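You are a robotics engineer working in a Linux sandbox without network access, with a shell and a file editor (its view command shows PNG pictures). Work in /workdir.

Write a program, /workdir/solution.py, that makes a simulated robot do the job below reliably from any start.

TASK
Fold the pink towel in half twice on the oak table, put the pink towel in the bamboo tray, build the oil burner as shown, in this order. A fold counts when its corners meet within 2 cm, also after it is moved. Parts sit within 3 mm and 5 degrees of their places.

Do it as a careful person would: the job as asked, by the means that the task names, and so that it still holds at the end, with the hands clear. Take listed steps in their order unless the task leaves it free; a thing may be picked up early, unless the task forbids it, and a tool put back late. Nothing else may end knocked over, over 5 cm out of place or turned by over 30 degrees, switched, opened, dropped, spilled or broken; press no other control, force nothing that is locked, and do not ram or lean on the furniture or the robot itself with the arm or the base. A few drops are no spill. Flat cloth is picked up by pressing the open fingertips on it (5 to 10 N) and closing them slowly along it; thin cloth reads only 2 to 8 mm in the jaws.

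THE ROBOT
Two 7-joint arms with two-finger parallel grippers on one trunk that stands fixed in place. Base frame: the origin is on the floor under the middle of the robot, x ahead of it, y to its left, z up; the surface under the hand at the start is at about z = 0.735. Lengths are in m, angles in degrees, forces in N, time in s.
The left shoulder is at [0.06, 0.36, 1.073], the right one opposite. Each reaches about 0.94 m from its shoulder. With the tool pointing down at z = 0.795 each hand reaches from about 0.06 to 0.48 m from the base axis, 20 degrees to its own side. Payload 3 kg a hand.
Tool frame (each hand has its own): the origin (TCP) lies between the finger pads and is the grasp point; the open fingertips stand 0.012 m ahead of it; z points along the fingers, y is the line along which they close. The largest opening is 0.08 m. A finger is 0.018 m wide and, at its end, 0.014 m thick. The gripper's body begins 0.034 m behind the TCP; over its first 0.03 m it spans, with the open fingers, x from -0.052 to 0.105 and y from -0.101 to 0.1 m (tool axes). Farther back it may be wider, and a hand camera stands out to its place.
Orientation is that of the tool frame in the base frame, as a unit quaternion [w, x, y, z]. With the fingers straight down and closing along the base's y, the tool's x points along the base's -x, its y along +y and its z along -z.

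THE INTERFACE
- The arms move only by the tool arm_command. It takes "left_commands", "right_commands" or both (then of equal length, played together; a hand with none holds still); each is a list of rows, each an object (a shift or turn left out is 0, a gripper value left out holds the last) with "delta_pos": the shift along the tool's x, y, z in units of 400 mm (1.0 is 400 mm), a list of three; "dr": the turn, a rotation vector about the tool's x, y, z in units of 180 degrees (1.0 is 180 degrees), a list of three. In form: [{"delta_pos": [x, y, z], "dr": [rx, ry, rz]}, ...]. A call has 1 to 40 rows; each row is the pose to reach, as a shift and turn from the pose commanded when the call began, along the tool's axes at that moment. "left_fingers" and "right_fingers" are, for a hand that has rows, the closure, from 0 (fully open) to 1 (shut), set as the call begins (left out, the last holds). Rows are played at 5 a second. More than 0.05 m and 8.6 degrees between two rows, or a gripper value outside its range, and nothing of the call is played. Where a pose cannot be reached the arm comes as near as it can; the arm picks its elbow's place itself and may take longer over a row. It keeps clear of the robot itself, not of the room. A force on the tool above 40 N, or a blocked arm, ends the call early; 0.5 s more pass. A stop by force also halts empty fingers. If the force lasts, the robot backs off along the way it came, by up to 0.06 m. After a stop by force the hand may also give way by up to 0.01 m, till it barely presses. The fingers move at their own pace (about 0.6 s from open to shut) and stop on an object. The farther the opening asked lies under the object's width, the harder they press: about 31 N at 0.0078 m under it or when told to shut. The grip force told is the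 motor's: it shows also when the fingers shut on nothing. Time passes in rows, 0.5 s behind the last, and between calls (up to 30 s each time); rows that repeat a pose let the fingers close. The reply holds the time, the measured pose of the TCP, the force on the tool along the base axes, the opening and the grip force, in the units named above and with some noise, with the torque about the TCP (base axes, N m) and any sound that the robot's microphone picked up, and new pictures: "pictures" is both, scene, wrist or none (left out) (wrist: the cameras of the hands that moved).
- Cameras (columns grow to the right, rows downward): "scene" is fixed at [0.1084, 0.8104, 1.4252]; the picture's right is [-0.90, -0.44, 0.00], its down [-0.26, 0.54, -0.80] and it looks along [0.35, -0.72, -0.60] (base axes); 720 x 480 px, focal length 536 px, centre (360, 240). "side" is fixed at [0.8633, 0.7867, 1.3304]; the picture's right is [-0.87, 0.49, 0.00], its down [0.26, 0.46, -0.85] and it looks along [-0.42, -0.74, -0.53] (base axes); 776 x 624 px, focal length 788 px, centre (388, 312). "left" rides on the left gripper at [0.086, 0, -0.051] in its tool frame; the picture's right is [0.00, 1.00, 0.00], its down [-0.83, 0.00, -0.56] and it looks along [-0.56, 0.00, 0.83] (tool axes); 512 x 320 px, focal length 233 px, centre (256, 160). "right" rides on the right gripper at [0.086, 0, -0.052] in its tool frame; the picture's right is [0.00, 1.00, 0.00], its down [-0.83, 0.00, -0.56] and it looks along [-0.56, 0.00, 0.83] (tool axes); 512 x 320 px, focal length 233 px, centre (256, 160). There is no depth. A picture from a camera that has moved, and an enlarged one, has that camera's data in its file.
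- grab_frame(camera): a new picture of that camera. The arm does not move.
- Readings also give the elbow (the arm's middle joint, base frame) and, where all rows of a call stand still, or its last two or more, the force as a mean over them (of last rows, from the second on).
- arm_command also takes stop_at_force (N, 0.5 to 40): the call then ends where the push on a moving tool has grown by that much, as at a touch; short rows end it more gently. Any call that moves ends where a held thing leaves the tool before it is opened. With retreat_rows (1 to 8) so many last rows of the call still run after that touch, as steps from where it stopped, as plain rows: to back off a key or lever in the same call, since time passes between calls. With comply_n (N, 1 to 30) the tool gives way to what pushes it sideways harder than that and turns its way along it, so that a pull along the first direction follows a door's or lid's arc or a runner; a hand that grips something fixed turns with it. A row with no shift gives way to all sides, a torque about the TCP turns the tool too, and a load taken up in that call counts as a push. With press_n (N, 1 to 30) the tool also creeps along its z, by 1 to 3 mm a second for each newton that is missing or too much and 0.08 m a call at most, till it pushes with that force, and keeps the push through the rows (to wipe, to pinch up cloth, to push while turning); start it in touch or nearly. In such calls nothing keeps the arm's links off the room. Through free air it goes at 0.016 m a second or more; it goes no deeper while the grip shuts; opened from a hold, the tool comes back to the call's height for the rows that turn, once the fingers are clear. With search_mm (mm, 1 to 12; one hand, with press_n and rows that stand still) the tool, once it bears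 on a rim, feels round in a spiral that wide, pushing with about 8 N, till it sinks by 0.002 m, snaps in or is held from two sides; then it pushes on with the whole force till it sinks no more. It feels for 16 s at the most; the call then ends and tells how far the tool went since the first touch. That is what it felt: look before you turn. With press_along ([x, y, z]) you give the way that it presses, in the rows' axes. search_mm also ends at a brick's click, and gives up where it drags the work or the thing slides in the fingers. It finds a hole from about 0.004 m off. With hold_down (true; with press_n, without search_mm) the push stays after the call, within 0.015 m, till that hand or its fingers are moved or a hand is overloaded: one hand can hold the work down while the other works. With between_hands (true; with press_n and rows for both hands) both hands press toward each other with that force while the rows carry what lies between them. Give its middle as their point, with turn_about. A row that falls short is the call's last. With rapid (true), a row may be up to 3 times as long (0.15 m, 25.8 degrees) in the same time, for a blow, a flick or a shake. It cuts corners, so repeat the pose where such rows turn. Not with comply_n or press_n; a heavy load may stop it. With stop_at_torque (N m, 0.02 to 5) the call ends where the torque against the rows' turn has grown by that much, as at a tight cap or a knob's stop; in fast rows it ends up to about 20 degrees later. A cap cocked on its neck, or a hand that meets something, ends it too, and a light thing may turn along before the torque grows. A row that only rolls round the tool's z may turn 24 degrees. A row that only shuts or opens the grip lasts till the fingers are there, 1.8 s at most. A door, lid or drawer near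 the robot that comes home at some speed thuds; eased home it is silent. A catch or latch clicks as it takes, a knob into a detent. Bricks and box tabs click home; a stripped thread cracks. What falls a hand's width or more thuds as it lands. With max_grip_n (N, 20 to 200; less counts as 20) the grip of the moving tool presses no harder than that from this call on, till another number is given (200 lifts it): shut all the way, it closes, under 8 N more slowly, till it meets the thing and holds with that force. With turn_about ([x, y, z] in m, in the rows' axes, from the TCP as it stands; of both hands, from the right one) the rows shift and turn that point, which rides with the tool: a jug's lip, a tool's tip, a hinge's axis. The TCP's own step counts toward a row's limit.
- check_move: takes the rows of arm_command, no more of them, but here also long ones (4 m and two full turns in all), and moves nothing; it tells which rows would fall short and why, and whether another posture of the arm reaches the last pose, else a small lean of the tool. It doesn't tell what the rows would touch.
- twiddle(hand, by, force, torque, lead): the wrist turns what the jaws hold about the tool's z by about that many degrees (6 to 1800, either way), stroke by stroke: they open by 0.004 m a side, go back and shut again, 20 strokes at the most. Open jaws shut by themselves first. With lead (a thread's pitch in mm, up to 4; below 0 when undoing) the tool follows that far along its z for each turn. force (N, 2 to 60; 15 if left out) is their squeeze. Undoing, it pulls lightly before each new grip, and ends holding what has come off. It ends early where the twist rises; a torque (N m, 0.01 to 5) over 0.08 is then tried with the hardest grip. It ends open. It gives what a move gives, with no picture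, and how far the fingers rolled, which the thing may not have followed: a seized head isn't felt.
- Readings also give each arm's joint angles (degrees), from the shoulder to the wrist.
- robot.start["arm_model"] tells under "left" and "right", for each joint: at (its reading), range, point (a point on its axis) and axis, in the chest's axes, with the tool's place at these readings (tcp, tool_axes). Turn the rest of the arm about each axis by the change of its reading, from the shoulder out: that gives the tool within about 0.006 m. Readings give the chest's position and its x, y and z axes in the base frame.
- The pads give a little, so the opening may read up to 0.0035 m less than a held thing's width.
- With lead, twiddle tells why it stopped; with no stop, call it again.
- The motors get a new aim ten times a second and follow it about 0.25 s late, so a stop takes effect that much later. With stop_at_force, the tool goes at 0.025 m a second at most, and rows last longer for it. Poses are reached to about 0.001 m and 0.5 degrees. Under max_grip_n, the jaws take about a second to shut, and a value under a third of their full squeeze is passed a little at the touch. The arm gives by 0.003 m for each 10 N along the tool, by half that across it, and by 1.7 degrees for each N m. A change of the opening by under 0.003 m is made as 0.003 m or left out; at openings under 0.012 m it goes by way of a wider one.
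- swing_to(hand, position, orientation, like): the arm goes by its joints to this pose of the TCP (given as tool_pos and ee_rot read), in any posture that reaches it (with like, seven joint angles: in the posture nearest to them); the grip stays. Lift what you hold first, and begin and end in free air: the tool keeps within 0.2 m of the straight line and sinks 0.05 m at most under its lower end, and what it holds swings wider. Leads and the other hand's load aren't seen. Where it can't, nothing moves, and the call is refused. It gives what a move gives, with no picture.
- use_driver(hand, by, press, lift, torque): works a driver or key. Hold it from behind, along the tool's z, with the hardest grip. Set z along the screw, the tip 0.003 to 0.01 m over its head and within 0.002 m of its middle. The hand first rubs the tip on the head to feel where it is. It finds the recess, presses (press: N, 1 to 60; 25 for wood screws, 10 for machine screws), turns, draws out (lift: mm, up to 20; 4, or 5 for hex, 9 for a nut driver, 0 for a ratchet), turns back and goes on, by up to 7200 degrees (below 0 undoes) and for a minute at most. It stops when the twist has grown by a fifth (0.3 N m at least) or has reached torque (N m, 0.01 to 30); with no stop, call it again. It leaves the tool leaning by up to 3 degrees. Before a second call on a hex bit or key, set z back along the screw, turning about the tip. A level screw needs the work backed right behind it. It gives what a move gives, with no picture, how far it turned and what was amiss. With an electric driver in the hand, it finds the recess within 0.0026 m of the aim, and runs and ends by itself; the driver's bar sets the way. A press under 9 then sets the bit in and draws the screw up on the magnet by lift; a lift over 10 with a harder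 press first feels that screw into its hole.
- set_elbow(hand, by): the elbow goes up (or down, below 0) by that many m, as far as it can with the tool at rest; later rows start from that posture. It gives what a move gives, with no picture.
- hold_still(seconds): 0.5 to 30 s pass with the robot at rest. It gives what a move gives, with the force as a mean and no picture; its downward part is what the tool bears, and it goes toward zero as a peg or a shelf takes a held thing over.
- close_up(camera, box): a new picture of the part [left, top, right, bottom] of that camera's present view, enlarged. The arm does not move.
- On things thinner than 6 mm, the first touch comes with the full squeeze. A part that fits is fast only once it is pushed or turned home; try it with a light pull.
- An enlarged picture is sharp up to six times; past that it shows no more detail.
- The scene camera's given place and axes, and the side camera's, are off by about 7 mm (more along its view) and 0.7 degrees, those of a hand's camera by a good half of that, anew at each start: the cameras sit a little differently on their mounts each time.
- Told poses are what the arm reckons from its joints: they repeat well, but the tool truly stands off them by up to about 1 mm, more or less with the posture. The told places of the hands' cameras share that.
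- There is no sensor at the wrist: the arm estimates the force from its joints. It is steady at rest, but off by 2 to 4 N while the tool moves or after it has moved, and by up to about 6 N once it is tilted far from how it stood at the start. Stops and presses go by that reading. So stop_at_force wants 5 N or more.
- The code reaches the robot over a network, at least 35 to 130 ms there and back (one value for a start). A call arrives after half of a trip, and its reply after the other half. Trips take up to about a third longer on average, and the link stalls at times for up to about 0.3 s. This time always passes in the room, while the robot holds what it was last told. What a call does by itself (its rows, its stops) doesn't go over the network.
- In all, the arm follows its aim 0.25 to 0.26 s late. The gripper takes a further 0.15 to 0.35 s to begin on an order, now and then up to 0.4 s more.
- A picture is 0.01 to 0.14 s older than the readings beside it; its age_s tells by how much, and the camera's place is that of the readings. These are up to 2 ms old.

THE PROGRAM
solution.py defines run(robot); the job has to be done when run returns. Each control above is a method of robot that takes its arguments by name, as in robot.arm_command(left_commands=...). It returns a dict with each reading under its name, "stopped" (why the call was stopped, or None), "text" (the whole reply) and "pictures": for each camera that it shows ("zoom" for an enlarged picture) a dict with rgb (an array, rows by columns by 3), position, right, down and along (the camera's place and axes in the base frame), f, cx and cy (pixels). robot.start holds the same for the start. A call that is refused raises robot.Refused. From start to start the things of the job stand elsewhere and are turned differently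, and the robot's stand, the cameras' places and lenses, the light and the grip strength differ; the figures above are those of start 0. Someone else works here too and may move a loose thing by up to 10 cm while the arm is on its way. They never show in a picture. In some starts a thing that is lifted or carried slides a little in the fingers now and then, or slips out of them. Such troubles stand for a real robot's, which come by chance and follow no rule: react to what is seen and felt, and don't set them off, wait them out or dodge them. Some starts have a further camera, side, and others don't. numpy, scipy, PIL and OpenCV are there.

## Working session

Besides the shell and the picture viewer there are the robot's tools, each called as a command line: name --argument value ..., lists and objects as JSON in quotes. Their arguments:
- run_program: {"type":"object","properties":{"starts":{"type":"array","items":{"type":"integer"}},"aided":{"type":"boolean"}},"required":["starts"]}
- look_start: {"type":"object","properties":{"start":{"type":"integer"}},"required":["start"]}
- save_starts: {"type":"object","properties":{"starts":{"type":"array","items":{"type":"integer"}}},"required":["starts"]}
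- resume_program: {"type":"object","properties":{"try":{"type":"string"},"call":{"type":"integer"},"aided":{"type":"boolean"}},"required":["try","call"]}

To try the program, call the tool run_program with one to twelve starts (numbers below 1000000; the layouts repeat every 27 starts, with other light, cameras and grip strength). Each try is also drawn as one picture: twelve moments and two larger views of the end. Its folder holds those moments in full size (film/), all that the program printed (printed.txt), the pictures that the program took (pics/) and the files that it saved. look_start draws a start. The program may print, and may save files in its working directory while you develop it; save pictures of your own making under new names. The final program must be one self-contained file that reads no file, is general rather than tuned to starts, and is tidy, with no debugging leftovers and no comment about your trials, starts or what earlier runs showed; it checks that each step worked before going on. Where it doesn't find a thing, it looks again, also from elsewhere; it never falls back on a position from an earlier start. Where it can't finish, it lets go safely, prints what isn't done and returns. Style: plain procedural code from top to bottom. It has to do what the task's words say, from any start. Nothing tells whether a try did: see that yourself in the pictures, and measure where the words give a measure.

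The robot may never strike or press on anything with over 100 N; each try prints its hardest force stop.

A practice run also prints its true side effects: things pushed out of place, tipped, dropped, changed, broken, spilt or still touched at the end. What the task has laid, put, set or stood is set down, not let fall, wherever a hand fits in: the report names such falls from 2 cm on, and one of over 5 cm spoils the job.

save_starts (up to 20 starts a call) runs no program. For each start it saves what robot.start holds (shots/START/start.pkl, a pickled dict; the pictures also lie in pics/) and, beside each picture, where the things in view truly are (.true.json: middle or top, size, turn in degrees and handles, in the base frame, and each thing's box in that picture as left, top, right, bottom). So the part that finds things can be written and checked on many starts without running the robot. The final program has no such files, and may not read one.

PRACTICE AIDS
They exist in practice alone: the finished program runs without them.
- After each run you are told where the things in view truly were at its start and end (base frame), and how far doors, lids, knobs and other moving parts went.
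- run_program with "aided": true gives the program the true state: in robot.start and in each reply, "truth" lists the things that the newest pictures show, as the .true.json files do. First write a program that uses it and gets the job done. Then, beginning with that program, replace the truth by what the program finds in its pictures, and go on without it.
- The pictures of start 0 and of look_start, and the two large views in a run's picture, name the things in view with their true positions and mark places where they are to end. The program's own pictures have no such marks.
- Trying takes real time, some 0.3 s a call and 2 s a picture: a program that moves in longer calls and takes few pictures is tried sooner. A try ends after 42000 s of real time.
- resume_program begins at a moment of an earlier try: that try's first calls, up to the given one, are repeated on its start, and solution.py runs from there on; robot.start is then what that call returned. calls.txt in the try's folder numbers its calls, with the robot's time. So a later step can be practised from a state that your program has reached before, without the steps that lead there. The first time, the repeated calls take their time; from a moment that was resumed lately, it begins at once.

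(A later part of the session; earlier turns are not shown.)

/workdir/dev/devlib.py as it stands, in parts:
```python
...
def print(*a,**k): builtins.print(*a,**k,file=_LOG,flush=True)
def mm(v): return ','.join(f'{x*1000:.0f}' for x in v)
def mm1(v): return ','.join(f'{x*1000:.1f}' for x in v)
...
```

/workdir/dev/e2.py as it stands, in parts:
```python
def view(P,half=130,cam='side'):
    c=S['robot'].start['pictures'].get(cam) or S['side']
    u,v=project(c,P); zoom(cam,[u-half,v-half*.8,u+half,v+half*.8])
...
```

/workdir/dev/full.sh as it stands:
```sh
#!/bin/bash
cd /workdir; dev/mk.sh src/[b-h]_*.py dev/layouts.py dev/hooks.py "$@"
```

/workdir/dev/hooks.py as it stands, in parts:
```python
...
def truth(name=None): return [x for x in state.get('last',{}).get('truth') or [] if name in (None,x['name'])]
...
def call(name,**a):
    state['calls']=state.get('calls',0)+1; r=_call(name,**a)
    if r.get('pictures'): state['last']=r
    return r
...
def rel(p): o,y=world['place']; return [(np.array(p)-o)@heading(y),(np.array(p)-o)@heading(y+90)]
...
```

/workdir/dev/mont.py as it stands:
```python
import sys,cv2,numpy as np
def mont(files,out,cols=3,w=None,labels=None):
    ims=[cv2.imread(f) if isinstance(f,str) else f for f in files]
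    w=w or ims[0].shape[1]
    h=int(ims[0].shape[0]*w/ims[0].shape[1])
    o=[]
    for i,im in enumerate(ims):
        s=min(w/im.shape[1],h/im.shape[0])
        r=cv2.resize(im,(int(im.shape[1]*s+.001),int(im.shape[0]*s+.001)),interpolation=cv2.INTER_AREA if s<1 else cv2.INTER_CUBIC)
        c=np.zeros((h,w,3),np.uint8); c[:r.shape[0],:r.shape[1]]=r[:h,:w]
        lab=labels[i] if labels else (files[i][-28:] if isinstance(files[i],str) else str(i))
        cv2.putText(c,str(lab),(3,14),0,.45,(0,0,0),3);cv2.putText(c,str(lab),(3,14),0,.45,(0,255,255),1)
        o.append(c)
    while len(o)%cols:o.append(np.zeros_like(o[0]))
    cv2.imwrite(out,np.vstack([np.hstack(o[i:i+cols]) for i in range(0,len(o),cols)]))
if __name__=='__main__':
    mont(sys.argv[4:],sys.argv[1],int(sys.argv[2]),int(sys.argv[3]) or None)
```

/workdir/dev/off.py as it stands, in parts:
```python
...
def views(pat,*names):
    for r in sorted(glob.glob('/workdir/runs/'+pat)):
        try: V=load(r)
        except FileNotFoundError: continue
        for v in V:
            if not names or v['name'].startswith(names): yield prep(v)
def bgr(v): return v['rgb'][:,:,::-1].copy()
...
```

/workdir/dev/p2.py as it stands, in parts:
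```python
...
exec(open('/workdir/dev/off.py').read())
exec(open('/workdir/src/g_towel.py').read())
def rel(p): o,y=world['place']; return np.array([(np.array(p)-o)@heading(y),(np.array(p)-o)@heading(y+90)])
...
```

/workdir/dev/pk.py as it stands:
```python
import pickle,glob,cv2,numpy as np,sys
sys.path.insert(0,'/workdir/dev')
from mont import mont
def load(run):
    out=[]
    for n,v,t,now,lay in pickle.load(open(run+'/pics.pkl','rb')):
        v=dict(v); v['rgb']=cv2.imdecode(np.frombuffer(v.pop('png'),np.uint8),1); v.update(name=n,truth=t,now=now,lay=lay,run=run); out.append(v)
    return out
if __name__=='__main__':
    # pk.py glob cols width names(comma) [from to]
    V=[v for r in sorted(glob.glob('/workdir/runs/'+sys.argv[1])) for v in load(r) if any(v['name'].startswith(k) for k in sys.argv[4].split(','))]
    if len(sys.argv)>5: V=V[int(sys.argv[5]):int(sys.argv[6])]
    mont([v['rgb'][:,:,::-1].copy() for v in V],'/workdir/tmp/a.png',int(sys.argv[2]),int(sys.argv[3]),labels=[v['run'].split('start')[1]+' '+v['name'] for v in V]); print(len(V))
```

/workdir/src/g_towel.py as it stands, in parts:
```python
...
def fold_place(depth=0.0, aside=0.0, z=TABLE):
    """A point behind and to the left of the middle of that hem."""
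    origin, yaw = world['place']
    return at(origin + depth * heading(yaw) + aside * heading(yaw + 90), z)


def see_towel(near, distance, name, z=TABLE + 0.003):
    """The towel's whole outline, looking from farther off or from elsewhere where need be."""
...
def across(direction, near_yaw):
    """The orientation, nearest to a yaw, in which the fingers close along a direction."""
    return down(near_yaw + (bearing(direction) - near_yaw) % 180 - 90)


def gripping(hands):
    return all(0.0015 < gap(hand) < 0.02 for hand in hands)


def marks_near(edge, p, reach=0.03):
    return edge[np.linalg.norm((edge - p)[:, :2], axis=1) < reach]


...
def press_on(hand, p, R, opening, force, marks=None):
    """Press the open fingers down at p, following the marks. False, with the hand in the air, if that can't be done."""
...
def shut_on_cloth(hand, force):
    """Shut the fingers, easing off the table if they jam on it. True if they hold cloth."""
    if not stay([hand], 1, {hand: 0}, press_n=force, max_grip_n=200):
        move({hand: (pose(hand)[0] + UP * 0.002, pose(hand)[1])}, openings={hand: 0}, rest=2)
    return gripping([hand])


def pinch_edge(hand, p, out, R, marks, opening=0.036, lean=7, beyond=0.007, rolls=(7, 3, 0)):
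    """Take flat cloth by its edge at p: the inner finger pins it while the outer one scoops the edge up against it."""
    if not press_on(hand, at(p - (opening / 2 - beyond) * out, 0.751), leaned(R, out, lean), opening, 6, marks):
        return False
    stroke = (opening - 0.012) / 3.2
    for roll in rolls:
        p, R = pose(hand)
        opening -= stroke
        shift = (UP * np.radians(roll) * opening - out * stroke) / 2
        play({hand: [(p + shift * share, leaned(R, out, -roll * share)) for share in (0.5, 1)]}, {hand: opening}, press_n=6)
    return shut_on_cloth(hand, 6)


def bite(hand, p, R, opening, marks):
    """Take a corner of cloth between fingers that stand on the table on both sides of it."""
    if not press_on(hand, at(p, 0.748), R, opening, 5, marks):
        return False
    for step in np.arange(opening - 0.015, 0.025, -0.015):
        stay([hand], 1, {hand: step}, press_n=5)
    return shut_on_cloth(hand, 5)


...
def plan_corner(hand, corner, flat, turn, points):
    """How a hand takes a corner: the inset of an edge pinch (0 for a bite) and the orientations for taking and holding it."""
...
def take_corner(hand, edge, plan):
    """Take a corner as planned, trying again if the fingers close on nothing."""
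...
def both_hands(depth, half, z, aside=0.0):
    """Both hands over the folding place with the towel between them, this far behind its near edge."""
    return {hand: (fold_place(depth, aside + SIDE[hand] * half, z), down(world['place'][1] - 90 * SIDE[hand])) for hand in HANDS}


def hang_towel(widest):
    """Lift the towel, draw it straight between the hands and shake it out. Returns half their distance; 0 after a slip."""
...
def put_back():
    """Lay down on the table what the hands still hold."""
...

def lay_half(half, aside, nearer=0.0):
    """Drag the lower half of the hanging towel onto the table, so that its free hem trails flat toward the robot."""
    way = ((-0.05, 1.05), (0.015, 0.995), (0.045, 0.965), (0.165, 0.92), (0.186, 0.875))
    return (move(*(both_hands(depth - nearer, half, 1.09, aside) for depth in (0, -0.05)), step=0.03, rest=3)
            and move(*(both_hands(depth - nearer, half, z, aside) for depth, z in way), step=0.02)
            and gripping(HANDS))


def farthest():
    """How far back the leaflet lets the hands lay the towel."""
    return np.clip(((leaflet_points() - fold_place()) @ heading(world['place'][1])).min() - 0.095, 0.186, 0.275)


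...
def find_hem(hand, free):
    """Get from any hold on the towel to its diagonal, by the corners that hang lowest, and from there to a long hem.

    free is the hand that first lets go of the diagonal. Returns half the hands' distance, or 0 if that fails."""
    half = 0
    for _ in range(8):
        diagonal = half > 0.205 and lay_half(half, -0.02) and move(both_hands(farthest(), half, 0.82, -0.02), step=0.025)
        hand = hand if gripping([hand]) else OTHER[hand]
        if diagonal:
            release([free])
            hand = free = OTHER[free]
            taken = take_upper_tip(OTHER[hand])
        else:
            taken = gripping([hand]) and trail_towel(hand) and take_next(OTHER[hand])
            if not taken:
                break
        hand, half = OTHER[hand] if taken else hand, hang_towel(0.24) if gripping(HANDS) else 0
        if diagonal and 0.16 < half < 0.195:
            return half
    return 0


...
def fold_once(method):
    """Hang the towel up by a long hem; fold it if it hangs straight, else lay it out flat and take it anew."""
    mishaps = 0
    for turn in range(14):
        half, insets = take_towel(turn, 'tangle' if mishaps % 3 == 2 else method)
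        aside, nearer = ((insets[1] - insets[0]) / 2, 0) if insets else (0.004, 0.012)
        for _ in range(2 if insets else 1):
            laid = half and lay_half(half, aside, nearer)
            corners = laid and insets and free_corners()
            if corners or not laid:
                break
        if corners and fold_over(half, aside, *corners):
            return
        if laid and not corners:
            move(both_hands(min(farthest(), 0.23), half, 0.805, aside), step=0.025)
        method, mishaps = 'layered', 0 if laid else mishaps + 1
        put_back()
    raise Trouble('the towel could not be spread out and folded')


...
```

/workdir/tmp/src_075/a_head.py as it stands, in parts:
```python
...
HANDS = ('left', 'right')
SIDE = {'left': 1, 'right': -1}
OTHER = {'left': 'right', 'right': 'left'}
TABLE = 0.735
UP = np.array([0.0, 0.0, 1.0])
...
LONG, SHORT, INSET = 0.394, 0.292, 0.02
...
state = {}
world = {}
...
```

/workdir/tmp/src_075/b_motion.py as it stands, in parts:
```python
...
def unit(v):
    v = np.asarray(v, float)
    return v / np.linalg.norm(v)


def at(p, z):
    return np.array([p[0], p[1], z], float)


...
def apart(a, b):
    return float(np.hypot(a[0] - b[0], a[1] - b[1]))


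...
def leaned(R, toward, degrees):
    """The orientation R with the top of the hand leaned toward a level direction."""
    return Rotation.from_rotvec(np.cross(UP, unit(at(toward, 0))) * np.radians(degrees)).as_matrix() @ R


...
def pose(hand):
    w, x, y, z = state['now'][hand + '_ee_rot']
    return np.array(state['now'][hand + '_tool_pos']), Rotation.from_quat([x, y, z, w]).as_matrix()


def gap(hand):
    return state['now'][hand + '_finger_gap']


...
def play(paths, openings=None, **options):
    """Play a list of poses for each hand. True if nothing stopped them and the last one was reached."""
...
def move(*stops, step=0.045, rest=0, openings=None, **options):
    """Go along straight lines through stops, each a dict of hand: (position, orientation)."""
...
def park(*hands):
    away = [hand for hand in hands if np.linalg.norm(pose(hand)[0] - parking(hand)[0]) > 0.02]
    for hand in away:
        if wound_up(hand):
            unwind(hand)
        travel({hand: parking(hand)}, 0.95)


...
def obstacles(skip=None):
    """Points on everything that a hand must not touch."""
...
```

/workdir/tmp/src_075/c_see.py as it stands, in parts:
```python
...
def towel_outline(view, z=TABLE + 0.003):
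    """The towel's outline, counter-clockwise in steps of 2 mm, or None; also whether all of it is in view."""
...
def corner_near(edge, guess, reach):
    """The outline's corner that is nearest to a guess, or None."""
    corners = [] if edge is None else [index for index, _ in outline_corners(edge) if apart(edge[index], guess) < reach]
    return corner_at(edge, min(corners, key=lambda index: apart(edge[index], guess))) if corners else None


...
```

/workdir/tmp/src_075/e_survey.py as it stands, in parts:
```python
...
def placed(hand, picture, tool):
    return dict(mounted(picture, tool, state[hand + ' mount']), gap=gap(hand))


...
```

```bash
cd /workdir && cat dev/res.py; grep -n -B1 -A3 "taut 359" runs/076_start34/log.txt | cut -c1-150; grep -n -A2 "taut 362" runs/076_start50/log.txt| cut -c1-150; for r in 074 075 076; do echo -n "$r: "; grep -h -B1 "  half" runs/${r}_*/log.txt | grep -o "gaps .*" | cut -c6- | tr ',' '\n' | sort -n | tr '\n' ' '; echo; done; cat dev/m9.py | head -30
```

```text
# res.py RUN NAME index extra.py : build solution.py that resumes with the world of that picture
import sys,subprocess; sys.path.insert(0,'/workdir/dev')
from pk import load
import numpy as np,pickle,glob,os
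W={}
for r in sorted(glob.glob('/workdir/runs/'+sys.argv[1])):
    A=load(r); V=[v for v in A if v['name']==sys.argv[2]]
    if not V: continue
    v=V[int(sys.argv[3])]; M={}
    for u in A:
        p,R=u['tool']; al=np.array([-0.5623,0,0.8269]); ri=R.T@u['right']
        M[u['hand']+' mount']=np.r_[R.T@(u['position']-p),np.arcsin(np.cross([0,1,0],ri)@al)]
    S=[u for u in A if u['name']=='strip' and u['now']['t']<=v['now']['t']]
    if S:
        c=np.array([t for t in S[-1]['truth'] if t['name']=='pink towel'][0]['own_corners']); l=np.argsort(c[:,1]); M['roles']=sorted(l[:2],key=lambda k:c[k,2])+sorted(l[2:],key=lambda k:-c[k,2])
    W[round(v['now']['t'],1)]=dict(v['lay'],M=M,joints=None); print(os.path.basename(r),'call',v['lay']['call'],'t',v['now']['t'])
open('/workdir/tmp/res_w.py','w').write('WORLDS=pickle.loads(%r)\n'%pickle.dumps(W)+'''
def _run(robot):
    state.update(robot=robot,now=robot.start,calls=0)
    L=WORLDS[min(WORLDS,key=lambda t:abs(t-robot.start['t']))]; world.update(L['world']); state['lay']={'n':L['n']}; state.update(L['M'])
    robot.start=dict(robot.start,**{'left_joint angles':[7,7,6,108,-1,65,13],'right_joint angles':[7,7,5,110,-1,63,12]})
    job()
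''')
subprocess.run(['/workdir/dev/full.sh','tmp/res_w.py',*sys.argv[4:]])
43-  r shift -3,9 (1.5) @258 edge gap 5.6 z 751
44:  @262 taut 359 gaps 2.5,2.7
45-  half ['7,197 err -22,-2', '7,-198 err -21,-1']
46-@270 BEFORE L 2,-11,41 R -0,-6,47
47-@280 STRIP L -19,-12 R -21,-7
46:  @299 taut 362 gaps 3.6,3.6
47-  half ['17,189 err -42,-2', '14,-204 err -43,1']
48-@307 BEFORE L -24,-7,35 R -19,-6,39
074: 1.7 2.0 2.3 2.5 2.5 2.7 2.9 2.9 2.9 3.0 3.0 3.2 3.2 3.5 3.5 3.6 3.6 3.7 3.8 4.0 4.2 4.2 4.2 4.4 4.4 5.0 5.2 5.3 
075: 2.0 2.1 2.2 2.5 2.6 2.6 2.6 2.6 2.6 2.6 2.6 2.7 2.7 2.7 2.7 2.9 2.9 3.0 3.0 3.1 3.3 3.6 3.7 3.9 3.9 4.0 4.1 4.2 4.2 4.2 4.3 4.3 4.4 4.4 4.4 4.9 4.9 4.9 5.0 5.0 
076: 1.6 2.1 2.1 2.2 2.2 2.2 2.2 2.4 2.4 2.4 2.4 2.4 2.4 2.4 2.5 2.5 2.5 2.5 2.5 2.7 2.7 2.7 2.7 2.7 2.7 2.7 2.7 2.8 2.8 2.8 2.8 2.9 2.9 3.0 3.0 3.1 3.1 3.4 3.5 3.5 3.6 3.6 3.7 3.8 3.9 4.0 4.2 4.3 4.6 4.7 4.7 4.8 
exec(open('/workdir/dev/off.py').read())
import re
A=[]
for pat in sys.argv[1:]:
 for r in sorted(glob.glob('/workdir/runs/'+pat)):
  log=open(r+'/log.txt').read()
  E=[(int(a),float(g),int(z)) for a,g,z in re.findall(r'@(\d+) edge gap (\S+) z (\d+)',log)]
  slips=[int(a) for a in re.findall(r'\[@(\d+) [^\]]*left the tool',log)]
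  V=[prep(v) for v in load(r) if v['name']=='hover']
  for a,g,z in E:
    v=[v for v in V if v['lay']['call']<a][-1]
    if v['gap']>.037: continue
    world.update(v['lay']['world']); p,R=v['tool']
    c=np.array([t for t in v['truth'] if t['name']=='pink towel'][0]['own_corners']); t=min(c,key=lambda q:apart(q,p))
    A.append(dict(v=v,g=g,z=z,slip=any(a-3<=s<=a for s in slips),a=a,edge=(t[0]-world['front'])*1000,cz=t[2],j=v['now'][v['hand']+'_joint angles']))
for h in HANDS:
    print(h,' '.join(f"{d['v']['run'][-2:]}:{d['g']}{'s'*d['slip']}/{d['z']-735}/{d['edge']:.0f}" for d in A if d['v']['hand']==h))
B=[d for d in A if d['g']<1.8][:16]
mont([bgr(d['v']) for d in B],'tmp/a.png',4,420,[f"{tag(d['v'])} {d['v']['hand']} @{d['a']} {d['g']}" for d in B])
```

```bash
cd /workdir && cat > dev/q1.py <<'E'
def low(tag=''):
    call('grab_frame',camera='scene'); t=truth('pink towel')
    if not t: return '?'
    c=np.array(t[0]['own_corners']); c=c[np.argsort(c[:,2])[:2]]; c=c[np.argsort(-c[:,1])]
    return tag+' '.join(mm([rel(p)[0],p[2]-TABLE]) for p in c)
def result():
    o=[]
    for h in HANDS:
        v=placed(h,call('grab_frame',camera=h)['pictures'][h],pose(h)); k=corner_near(towel_outline(v)[0],fold_place(0.01,SIDE[h]*LONG/2),0.06); c=np.array(truth('pink towel')[0]['own_corners'])
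        if k is None: o.append('none'); continue
        t=min(c,key=lambda p:np.linalg.norm(p-k[0])); o.append(mm([rel(k[0])[0]])+('' if rel(t)[0]-rel(k[0])[0]<.012 else ' TUCK'+mm([rel(t)[0]-rel(k[0])[0]])))
    return ' / '.join(o)
def job():
    half=apart(pose('left')[0],pose('right')[0])/2; B=lambda d,z:both_hands(d,half,z)
    print('hang',low())
    move(B(0,1.09),B(-.05,1.09),step=.03,rest=3)
    for k in range(8): print(f"  t {state['now']['t']:.2f}",low()); time.sleep(.1)
    for d,z in ((-.05,1.05),(-.03,1.033),(-.01,1.016),(.015,.995),(.045,.965),(.1,.945),(.165,.92),(.186,.875)):
        move(B(d,z),step=.02); print(d,z,low())
    print(result())
E
python3 dev/res.py 076_start50 spread 5 dev/q1.py
```

```text
076_start50 call 179 t 348.7
```

resume_program --try "076_start50" --call 300 --aided true

```text
start 50: the program ran to its end; ended at 627 s after 28 calls; force stops 0; side effects: gt towel is still touched; picture: runs/077_start50/film.png
truly, at the start (base frame, m): pink towel middle [0.637, -0.158, 0.754], its own corners [[0.641, -0.088, 0.738], [0.514, -0.176, 0.738], [0.719, -0.267, 0.738], [0.728, -0.052, 0.739]], 34% lying open; oak table top [0.685, -0.09, 0.735], turned -90.0 degrees; bamboo tray top [0.545, -0.435, 0.74], turned -90.0 degrees; burner base middle [0.613, 0.245, 0.746], turned -90.0 degrees; unlit tealight middle [0.679, 0.423, 0.743], turned -164.0 degrees; burner chimney middle [0.512, 0.271, 0.773], turned -139.0 degrees; oil dish middle [0.424, 0.43, 0.745], turned 97.0 degrees; geranium oil bottle middle [0.5, 0.006, 0.765], turned -63.0 degrees; geranium oil bottle middle [0.566, 0.066, 0.765], turned -29.0 degrees; burner parts tray middle [0.535, 0.255, 0.739], turned -90.0 degrees; bamboo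 tray middle [0.545, -0.435, 0.745], turned -90.0 degrees
truly, at the end (base frame, m): pink towel middle [0.494, -0.112, 0.771], its own corners [[0.556, 0.095, 0.873], [0.573, -0.295, 0.878], [0.379, -0.318, 0.741], [0.358, 0.079, 0.738]], 70% lying open; oak table top [0.685, -0.09, 0.735], turned -90.0 degrees; bamboo tray top [0.545, -0.435, 0.74], turned -90.0 degrees; burner base middle [0.613, 0.245, 0.746], turned -90.0 degrees; unlit tealight middle [0.679, 0.423, 0.743], turned -164.0 degrees; burner chimney middle [0.512, 0.271, 0.773], turned -139.0 degrees; oil dish middle [0.424, 0.43, 0.745], turned 97.0 degrees; geranium oil bottle middle [0.447, 0.332, 0.769], turned -63.0 degrees; geranium oil bottle middle [0.706, 0.272, 0.765], turned -29.0 degrees; bamboo tray middle [0.545, -0.435, 0.745], turned -90.0 degrees; burner parts tray middle [0.535, 0.255, 0.739], turned -90.0 degrees; oil burner leaflet middle [0.886, -0.03, 0.868], turned -82.0 degrees
```

```bash
cd /workdir && cat $(ls -d runs/* | tail -1)/log.txt
```

```text
hang 55,42 44,48
  t 615.50 -38,60 -33,62
  t 615.50 -55,60 -58,62
  t 615.50 -61,60 -75,63
  t 615.50 -45,59 -72,63
  t 615.50 -35,60 -54,62
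  t 615.50 -39,59 -42,62
  t 615.50 -52,59 -59,62
  t 615.50 -63,60 -77,63
-0.05 1.05 -49,19 -56,21
-0.03 1.033 -35,3 -46,5
-0.01 1.016 -51,-11 -45,4
0.015 0.995 -56,-11 -45,6
0.045 0.965 -58,-3 -44,6
0.1 0.945 -50,3 -40,6
0.165 0.92 -12,3 -9,6
0.186 0.875 -12,3 -9,6
-18 / -15
END t 627.0 calls 28
```

```bash
cd /workdir && python3 - <<'E'
s=open('dev/q1.py').read(); s=s[:s.index('def job')]+'''def job():
    half=apart(pose('left')[0],pose('right')[0])/2-.002; B=lambda d,z:both_hands(d,half,z)
    W={'old':((-0.045, 1.024), (-0.005, 1.005), (0.045, 0.965), (0.165, 0.92), (0.186, 0.875)),
       'new':((-.05,1.03),(0,1.016),(.06,1.005),(.105,.972),(.172,.92),(.186,.875))}
    for k in range(12):
      for name in ('new','old')[:1+(k%2)]:
        off=.04*(k%3==0); dz=(-.005,0,.005,0)[k%4]
        move(B(.1,.95),B(.1,1.07),step=.035); move(*(B(depth,1.07) for depth in (0.14, 0.1, 0.06, 0.1) * 2), step=0.048, rest=3+k%4)
        move(B(0+off,1.09),B(-.05+off,1.09),step=.03,rest=3)
        move(*(B(d+off,z+dz) for d,z in W[name]),step=.02)
        print(name,mm([off,dz]),result(),mm1([gap(h) for h in HANDS]))
'''
open('dev/q2.py','w').write(s)
E
python3 dev/res.py 076_start50 spread 5 dev/q2.py
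```

```text
076_start50 call 179 t 348.7
```

resume_program --try "076_start50" --call 300 --aided true

```text
start 50: the program ran to its end; ended at 847 s after 108 calls; force stops 0; side effects: gt towel is still touched; picture: runs/078_start50/film.png
truly, at the start (base frame, m): pink towel middle [0.637, -0.158, 0.754], its own corners [[0.641, -0.088, 0.738], [0.514, -0.176, 0.738], [0.719, -0.267, 0.738], [0.728, -0.052, 0.739]], 34% lying open; oak table top [0.685, -0.09, 0.735], turned -90.0 degrees; bamboo tray top [0.545, -0.435, 0.74], turned -90.0 degrees; burner base middle [0.613, 0.245, 0.746], turned -90.0 degrees; unlit tealight middle [0.679, 0.423, 0.743], turned -164.0 degrees; burner chimney middle [0.512, 0.271, 0.773], turned -139.0 degrees; oil dish middle [0.424, 0.43, 0.745], turned 97.0 degrees; geranium oil bottle middle [0.5, 0.006, 0.765], turned -63.0 degrees; geranium oil bottle middle [0.566, 0.066, 0.765], turned -29.0 degrees; burner parts tray middle [0.535, 0.255, 0.739], turned -90.0 degrees; bamboo tray middle [0.545, -0.435, 0.745], turned -90.0 degrees
truly, at the end (base frame, m): pink towel middle [0.491, -0.113, 0.771], its own corners [[0.555, 0.094, 0.872], [0.573, -0.293, 0.879], [0.409, -0.318, 0.738], [0.39, 0.078, 0.738]], 65% lying open; oak table top [0.685, -0.09, 0.735], turned -90.0 degrees; bamboo tray top [0.545, -0.435, 0.74], turned -90.0 degrees; burner base middle [0.613, 0.245, 0.746], turned -90.0 degrees; unlit tealight middle [0.679, 0.423, 0.743], turned -164.0 degrees; burner chimney middle [0.512, 0.271, 0.773], turned -139.0 degrees; oil dish middle [0.424, 0.43, 0.745], turned 97.0 degrees; geranium oil bottle middle [0.447, 0.332, 0.769], turned -63.0 degrees; geranium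 oil bottle middle [0.706, 0.272, 0.765], turned -29.0 degrees; bamboo tray middle [0.545, -0.435, 0.745], turned -90.0 degrees; burner parts tray middle [0.535, 0.255, 0.739], turned -90.0 degrees; oil burner leaflet middle [0.886, -0.03, 0.868], turned -82.0 degrees
```

```bash
cd /workdir && cat $(ls -d runs/* | tail -1)/log.txt
```

```text
new 40,-5 40 / 37 3.6,3.6
new 0,0 -4 / -6 3.6,3.6
old 0,0 -15 / -18 3.6,3.6
new 0,5 -7 / -5 3.6,3.6
new 40,0 46 / 37 3.6,3.6
old 40,0 42 TUCK22 / 41 TUCK23 3.6,3.6
new 0,-5 -14 / -13 3.4,3.6
new 0,0 1 / -1 3.4,3.6
old 0,0 -16 / -16 3.4,3.6
new 40,5 32 / 36 3.4,3.6
new 0,0 -7 / -1 3.4,3.6
old 0,0 -3 TUCK22 / -8 TUCK28 3.4,3.6
new 0,-5 -11 / -13 3.4,3.6
new 40,0 40 / 39 3.4,3.6
old 40,0 40 TUCK22 / 45 TUCK23 3.4,3.6
new 0,5 -4 / -6 3.4,3.6
new 0,0 0 / 1 3.4,3.6
old 0,0 -3 TUCK22 / -5 TUCK26 3.4,3.6
END t 846.5 calls 108
```

```bash
cd /workdir && cat dev/m10.py; python3 dev/m9.py '076*'
```

```text
exec(open('/workdir/dev/off.py').read())
import re
A=[]
for pat in sys.argv[1:]:
 for r in sorted(glob.glob('/workdir/runs/'+pat)):
  log=open(r+'/log.txt').read()
  try: V=[v for v in load(r) if v['name']=='hover']
  except Exception: continue
  for m in re.finditer(r'@(\d+) edge gap (\S+) z (\d+)',log):
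    a,g=int(m[1]),float(m[2]); sh=re.findall(r'shift (\S+),(\S+) ',log[:m.start()])[-1]
    v=[v for v in V if v['lay']['call']<a][-1]
    if v['gap']>.037: continue
    p,R=v['tool']; p=p+np.array([float(sh[0]),float(sh[1]),0])/1000
    c=np.array([t for t in v['truth'] if t['name']=='pink towel'][0]['own_corners']); t=min(c,key=lambda q:apart(q,p))
    if apart(t,p)>.05: continue
    out=-unit(at(R[:,2],0)); tip=p+.012*R[:,2]+out*.017
    A.append((r[14:17],v['hand'][0],(tip-t)@out*1000,abs((p-t)@unit(at(R[:,0],0)))*1000,g,v['gap']*1000,r[-2:]))
for run in sorted({a[0] for a in A}):
  for h in 'lr':
    B=np.array([a[2:6] for a in A if a[0]==run and a[1]==h]); print(run,h,len(B),'beyond',B[:,0].mean().round(1),B[:,0].std().round(1),'inset',B[:,1].mean().round(1),'open',B[:,3].mean().round(1),'fail',(B[:,2]<1.8).mean().round(2))
B=np.array([a[2:6] for a in A])
for k,n in((0,'beyond'),(1,'inset'),(3,'open')):
    o=B[np.argsort(B[:,k])]
    print(n,' | '.join(f"{q[:,k].min():.1f}..{q[:,k].max():.1f} f{(q[:,2]<1.8).mean():.2f} deep{(q[:,2]>3.4).mean():.2f}" for q in np.array_split(o,6)))
left 27:4.7/17/78 34:2.5/16/90 34:6.3/19/91 48:4.6/17/42 48:5.6/18/42 48:3.8/17/47 48:0.0/17/23 48:0.0/17/29 48:0.0/15/36 48:4.2/18/60 50:3.6/17/17 50:2.0/18/45 50:2.5/18/46 51:2.7/16/93 60:3.5/17/15 60:3.8/17/-7 60:5.3/17/-8 60:2.4/18/34 60:3.8/17/33 63:0.8/16/47 63:5.3/16/60 63:4.8/16/27 63:4.2/16/46 66:2.5/17/25 66:3.0/16/14 66:0.0/17/27 66:6.1/17/27 66:4.2s/17/14 68:2.9/17/49 68:3.6/17/51 68:0.0/17/52 68:4.3/17/62 76:4.6/16/14 76:3.9/17/-0 76:6.0/17/26 76:5.0/18/43 79:0.0/17/92 79:0.0/17/104 79:2.4/16/80 79:3.3/21/96 95:4.9/17/49 95:3.6/20/56 95:0.0/17/17 95:2.3/17/46 95:2.9/19/56 95:0.0/17/52 95:0.0/16/63 95:0.0/19/76
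right 27:2.8/17/140 34:2.9/16/95 34:4.1/16/66 34:5.6/16/113 34:4.1/16/140 48:2.8s/17/125 48:3.8/19/90 48:2.8/17/81 48:5.3/17/104 50:4.2/19/34 50:3.9/17/51 50:3.9/16/36 50:4.2s/17/55 50:4.8/17/55 51:2.7/17/142 60:0.0/17/35 60:2.8/17/38 60:4.6/17/29 60:4.2/17/77 60:2.4/16/21 60:2.8/17/36 63:0.0/17/106 63:0.0/18/110 63:0.0/17/112 63:4.8/17/115 63:0.0/20/116 63:7.0/18/118 63:0.0/17/51 63:3.4/19/61 66:1.1/17/29 66:2.9/17/29 66:3.7/17/52 66:2.2/17/34 68:7.9/18/50 68:0.0/17/55 68:4.7/17/57 68:2.2/17/45 76:3.0/16/39 76:5.0/16/5 76:2.7s/16/24 79:3.0/16/100 79:3.0/21/112 79:3.3/17/107 79:4.5s/21/101 79:2.7/17/113 79:0.0/16/105 79:4.5/16/108 79:4.5/16/102 79:4.2/16/76 79:4.5/16/75 95:6.7/18/28 95:3.2/18/23 95:2.1/17/22
```

View /workdir/tmp/a.png

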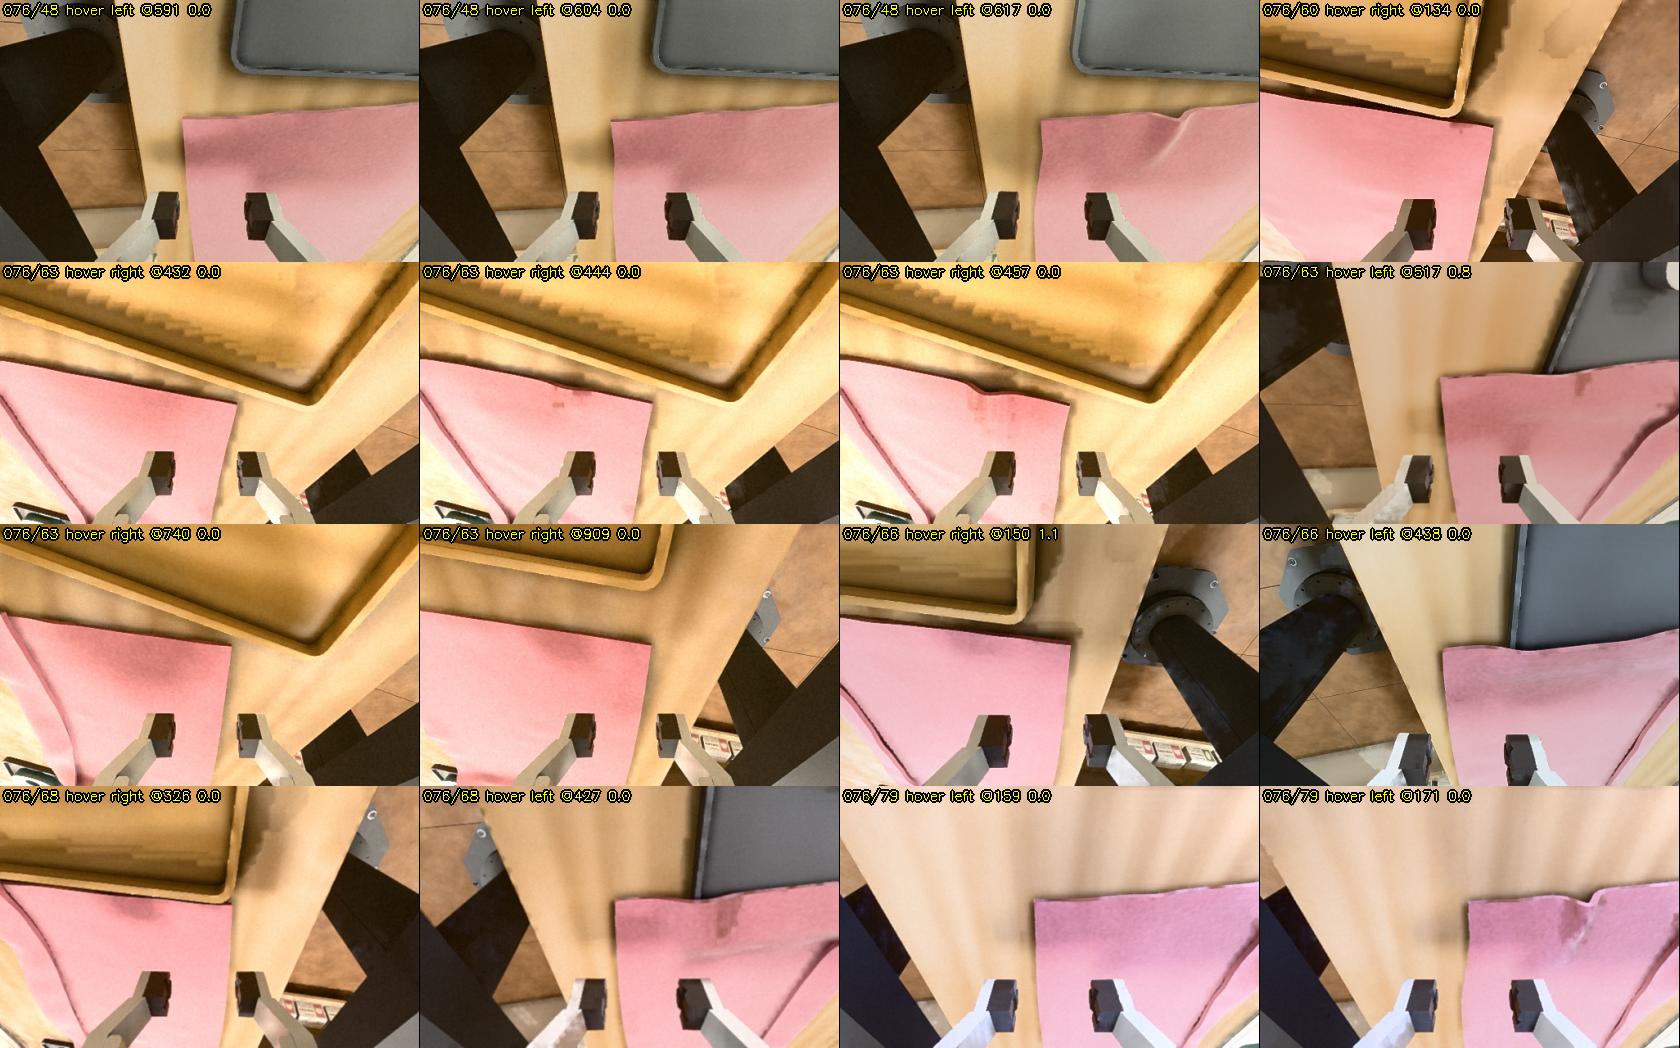

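```bash
cd /workdir && python3 - <<'E'
f='src/g_towel.py'; s=open(f).read()
def rep(a,b):
    global s
    assert s.count(a)==1,(s.count(a),a); s=s.replace(a,b)
a=s.index('def lay_half'); b=s.index('def farthest')
s=s[:a]+'''def lay_half(half, aside, shorter=0.0):
    """Lay the lower half of the hanging towel on the table. Its free hem first skims along, so that it cannot tuck under."""
    way = ((-0.05, 1.03), (0, 1.016), (0.06, 1.005), (0.105, 0.972), (0.178, 0.921), (0.186, 0.875))
    return (move(*(both_hands(depth, half, 1.09, aside) for depth in (0, -0.05)), step=0.03, rest=3)
            and move(*(both_hands(depth + shorter * (depth < 0), half, z - shorter, aside) for depth, z in way), step=0.02)
            and gripping(HANDS))


'''+s[b:]
rep("lay_half(half, -0.02) and","lay_half(half, -0.02, 0.04) and")
rep("aside, nearer = ((insets[1] - insets[0]) / 2, 0) if insets else (0.004, 0.012)","aside, shorter = ((insets[1] - insets[0]) / 2, 0) if insets else (0.004, 0.012)")
rep("lay_half(half, aside, nearer)","lay_half(half, aside, shorter)")
a=s.index('def pinch_edge'); b=s.index('def bite')
s=s[:a]+'''def pinch_edge(hand, p, out, R, marks, opening=0.034, lean=7, beyond=0.004, rolls=(7, 3, 0), force=6):
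    """Take flat cloth by its edge at p: the inner finger pins it while the outer one scoops the edge up against it."""
    if not press_on(hand, at(p - (opening / 2 - beyond) * out, 0.751), leaned(R, out, lean), opening, force, marks):
        return False
    stroke = (opening - 0.012) / (len(rolls) + 0.2)
    for roll in rolls:
        p, R = pose(hand)
        opening -= stroke
        shift = (UP * np.radians(roll) * opening - out * stroke) / 2
        play({hand: [(p + shift * share, leaned(R, out, -roll * share)) for share in (0.5, 1)]}, {hand: opening}, press_n=force)
    return shut_on_cloth(hand, force)


'''+s[b:]
open(f,'w').write(s)
open('dev/q3.py','w').write('''
VAR=dict(A=(.034,7,.004,(7,3,0),6),B=(.04,7,.01,(0,7,3,0),6),C=(.04,7,.01,(0,7,3,0),10),D=(.04,7,.01,(0,9,8,4),8),E=(.034,7,.009,(0,7,5),8))
ROUNDS=5
def note_shift(*a): pass
def note_joints(*a): pass
def note_grip(*a): pass
def job():
    k=0; RES={v:[] for v in VAR}
    for rnd in range(ROUNDS):
        edge=see_towel(fold_place(.125),.39,'x'); L,Rr=(corner_near(edge,fold_place(0,SIDE[h]*LONG/2),.09)[0] for h in HANDS); al=unit(L-Rr); out=-np.cross(al,UP)
        for hand in HANDS:
            park(OTHER[hand])
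            for d in (.158,.112,.066,.02):
                g=(L if hand=='left' else Rr)-SIDE[hand]*d*al; p=edge[np.argmin(np.linalg.norm((edge-g)[:,:2],axis=1))]; R=across(np.cross(al,UP),-90*SIDE[hand])
                v=list(VAR)[k%len(VAR)]; k+=1
                ok=pinch_edge(hand,p,out,R,marks_near(edge,p,.02 if d>.03 else .035),*VAR[v]); g0=gap(hand); q=pose(hand)[0]
                move({hand:(q+UP*.02,R)},step=.02); RES[v].append(f"{hand[0]}{'c'*(d<.03)}:{mm1([g0,gap(hand)])}/{mm([q[2]-TABLE])}")
                if d<.03 and hand=='right' and 0: break
                move({hand:(at(q,.764),R)},{hand:(at(q+.03*out,.768),R)},{hand:(at(q+.02*out,.81),R)},step=.012,openings={hand:.032})
        print(rnd,state['now']['t'])
        if rnd<ROUNDS-1:
            edge=see_towel(fold_place(.125),.39,'x'); plans=plan_hem(edge,False); park('right')
            if all(take_corner(h,edge,plans[h]) for h in HANDS):
                half=hang_towel(.19); lay_half(half,.004,.012); move(both_hands(min(farthest(),.23),half,.805,.004),step=.025)
            put_back()
        open('res.txt','w').write('\\n'.join(v+' '+' '.join(x) for v,x in RES.items())+'\\n')
def pinkness(view):
    r, g, b = cv2.split(cv2.GaussianBlur(view['rgb'].astype(np.float32), (0, 0), 0.8))
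    return (r - g - np.maximum(1.3*(g - b),.6*(b-g))) / (r + 30)
def plan_hem(edge,spread):
    points=obstacles(); C={h:corner_near(edge,fold_place(0,SIDE[h]*LONG/2),.09) for h in HANDS}; C['right']=(C['right'][0],C['right'][2],C['right'][1])
    return {h:plan_corner(h,C[h],False,world['place'][1],points) for h in HANDS}
''')
E
python3 dev/res.py 076_start79 spread 4 dev/q3.py
```

```text
076_start79 call 148 t 285.7
```

resume_program --try "076_start79" --call 148 --aided true

```text
start 79: the program ran to its end; ended at 1503 s after 703 calls; force stops 3, the hardest at 45 N; side effects: none; picture: runs/079_start79/film.png
truly, at the start (base frame, m): pink towel middle [0.54, -0.001, 0.756], its own corners [[0.539, 0.067, 0.738], [0.424, -0.034, 0.738], [0.636, -0.111, 0.748], [0.597, 0.115, 0.738]], 31% lying open; oak table top [0.585, 0.01, 0.735], turned -90.0 degrees; bamboo tray top [0.445, -0.335, 0.74], turned -90.0 degrees; burner base middle [0.616, 0.345, 0.746], turned -103.0 degrees; unlit tealight middle [0.454, 0.192, 0.743], turned -19.0 degrees; burner chimney middle [0.537, 0.41, 0.773], turned -92.0 degrees; oil dish middle [0.455, 0.403, 0.749], turned -103.0 degrees; geranium oil bottle middle [0.334, 0.38, 0.765], turned 162.0 degrees; geranium oil bottle middle [0.352, 0.451, 0.765], turned 169.0 degrees; oil burner leaflet middle [0.732, -0.106, 0.868], turned -84.0 degrees; burner parts tray middle [0.543, 0.373, 0.739], turned -103.0 degrees; bamboo tray middle [0.445, -0.335, 0.745], turned -90.0 degrees
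truly, at the end (base frame, m): pink towel middle [0.484, -0.003, 0.739], its own corners [[0.542, 0.186, 0.748], [0.562, -0.197, 0.763], [0.336, -0.194, 0.74], [0.35, 0.191, 0.743]], 85% lying open; oak table top [0.585, 0.01, 0.735], turned -90.0 degrees; bamboo tray top [0.447, -0.335, 0.74], turned -90.0 degrees; burner base middle [0.616, 0.345, 0.746], turned -103.0 degrees; unlit tealight middle [0.486, 0.311, 0.747], turned 81.0 degrees; burner chimney middle [0.537, 0.41, 0.773], turned -92.0 degrees; oil dish middle [0.455, 0.403, 0.749], turned -103.0 degrees; geranium oil bottle middle [0.334, 0.38, 0.765], turned 162.0 degrees; geranium oil bottle middle [0.352, 0.451, 0.765], turned 169.0 degrees; bamboo tray middle [0.447, -0.335, 0.745], turned -90.0 degrees; burner parts tray middle [0.543, 0.373, 0.739], turned -103.0 degrees; oil burner leaflet middle [0.765, -0.11, 0.868], turned -90.0 degrees
```

```bash
cd /workdir && d=$(ls -d runs/* | tail -1); cut -c1-200 $d/log.txt | tail -20; cat $d/res.txt
```

```text
  @91 MISS 1.3 -2,-1,-5
0 466.3
  [@134 stopped in row 8 (right hand): the force on the tool passed its limit at 45 N]
  [@135 stopped in row 1 (right hand): the force on the tool passed its limit at 40 N]
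  @265 MISS 1.0 -2,-1,-4
1 767.1
2 1016.4
  [@447 right hand out of reach, approached as far as the arm can: row 1 (row 1: the arm can't take that pose from this posture; short by 0.001 m and 3.0 degrees)]
  [@514 stopped in row 2 (left hand): the held thing left the tool]
  [@558 stopped in row 6 (right hand): the arm was blocked (arm near the robot's body)]
3 1246.8
  [@609 stopped in row 2 (left hand): the held thing left the tool]
4 1503.2
END t 1503.2 calls 703
A l:3.6,2.1/17 r:5.1,3.0/16 l:2.1,1.8/17 rc:3.9,2.4/16 r:0.0,0.0/16 l:1.8,1.8/17 r:4.8,4.8/16 lc:4.5,1.8/16
B l:6.0,3.0/19 r:3.0,2.7/22 lc:4.2,4.2/17 l:0.0,0.0/17 r:0.0,0.0/16 l:6.0,2.4/19 rc:39.6,39.6/96 r:4.2,2.7/16
C l:4.8,4.8/16 rc:4.8,2.7/16 r:4.5,4.5/16 l:2.7,2.7/16 r:4.8,2.7/16 lc:2.7,2.7/17 l:4.8,2.1/16 r:3.9,3.9/16
D lc:3.0,3.0/19 l:6.0,2.4/21 r:4.2,3.9/18 l:5.1,4.8/19 rc:4.5,4.5/18 r:4.5,4.5/18 l:3.0,3.0/19 r:2.7,2.7/19
E r:3.6,3.6/17 l:3.6,3.6/17 r:3.3,3.3/17 lc:4.2,2.4/19 l:1.8,1.8/17 r:2.7,2.7/16 l:5.1,2.7/17 rc:3.9,3.6/16
```

```bash
cd /workdir; sed -n 1,14p runs/076_start79/log.txt | cut -c1-200; cat > dev/p8.py <<'E'
exec(open('/workdir/dev/off.py').read())
V=[v for v in views(sys.argv[1],'spread','tip')]
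S=[v for a,b in zip(sys.argv[2::2],sys.argv[3::2]) for v in V if int(a)<=v['lay']['call']<=int(b)]
mont([bgr(v) for v in S],'tmp/a.png',4,380,[f"{v['name']} {v['hand'][0]} @{v['lay']['call']}" for v in S]); print(len(S))
E
python3 dev/p8.py 076_start51 95 201 735 849
```

```text
survey [0.84 0.75 0.86] layout 25 table 1,2 bamboo -1,1 leaflet 252,704
@19 parts [0.97 0.98 0.72 0.9  0.86 0.69 0.65]
@23 tealight l yaws -40,60 pitch -0 dz 0.1 @40 t=76.5 spread: open 0.31 201,69 83,-28 292,-112 261,115
  hem 1.77 276,-143 262,114 len 257 q 0.25 0.74 BB
  l shift 5,3 (1.2)   [@45 stopped in row 1 (left hand): the force on the tool passed its limit at 40 N]
@49 bite gap 0.0 z 794
  l shift 12,6 (1.3) @58 bite gap 0.0 z 773
  l shift 15,6 (1.2) @69 bite gap 0.0 z 751
@75 t=129.8 spread: open 0.35 201,69 83,-28 294,-110 318,114
  @75 one r 185,-48 dir 0 true 104
@82 gather gap 7.2 z 764
  @90 one l 99,-113 dir -132 true 4
  l shift -4,2 (1.0) @99 bite gap 3.6 z 750
  @105 one r 112,-127 dir 89 true 3
14
```

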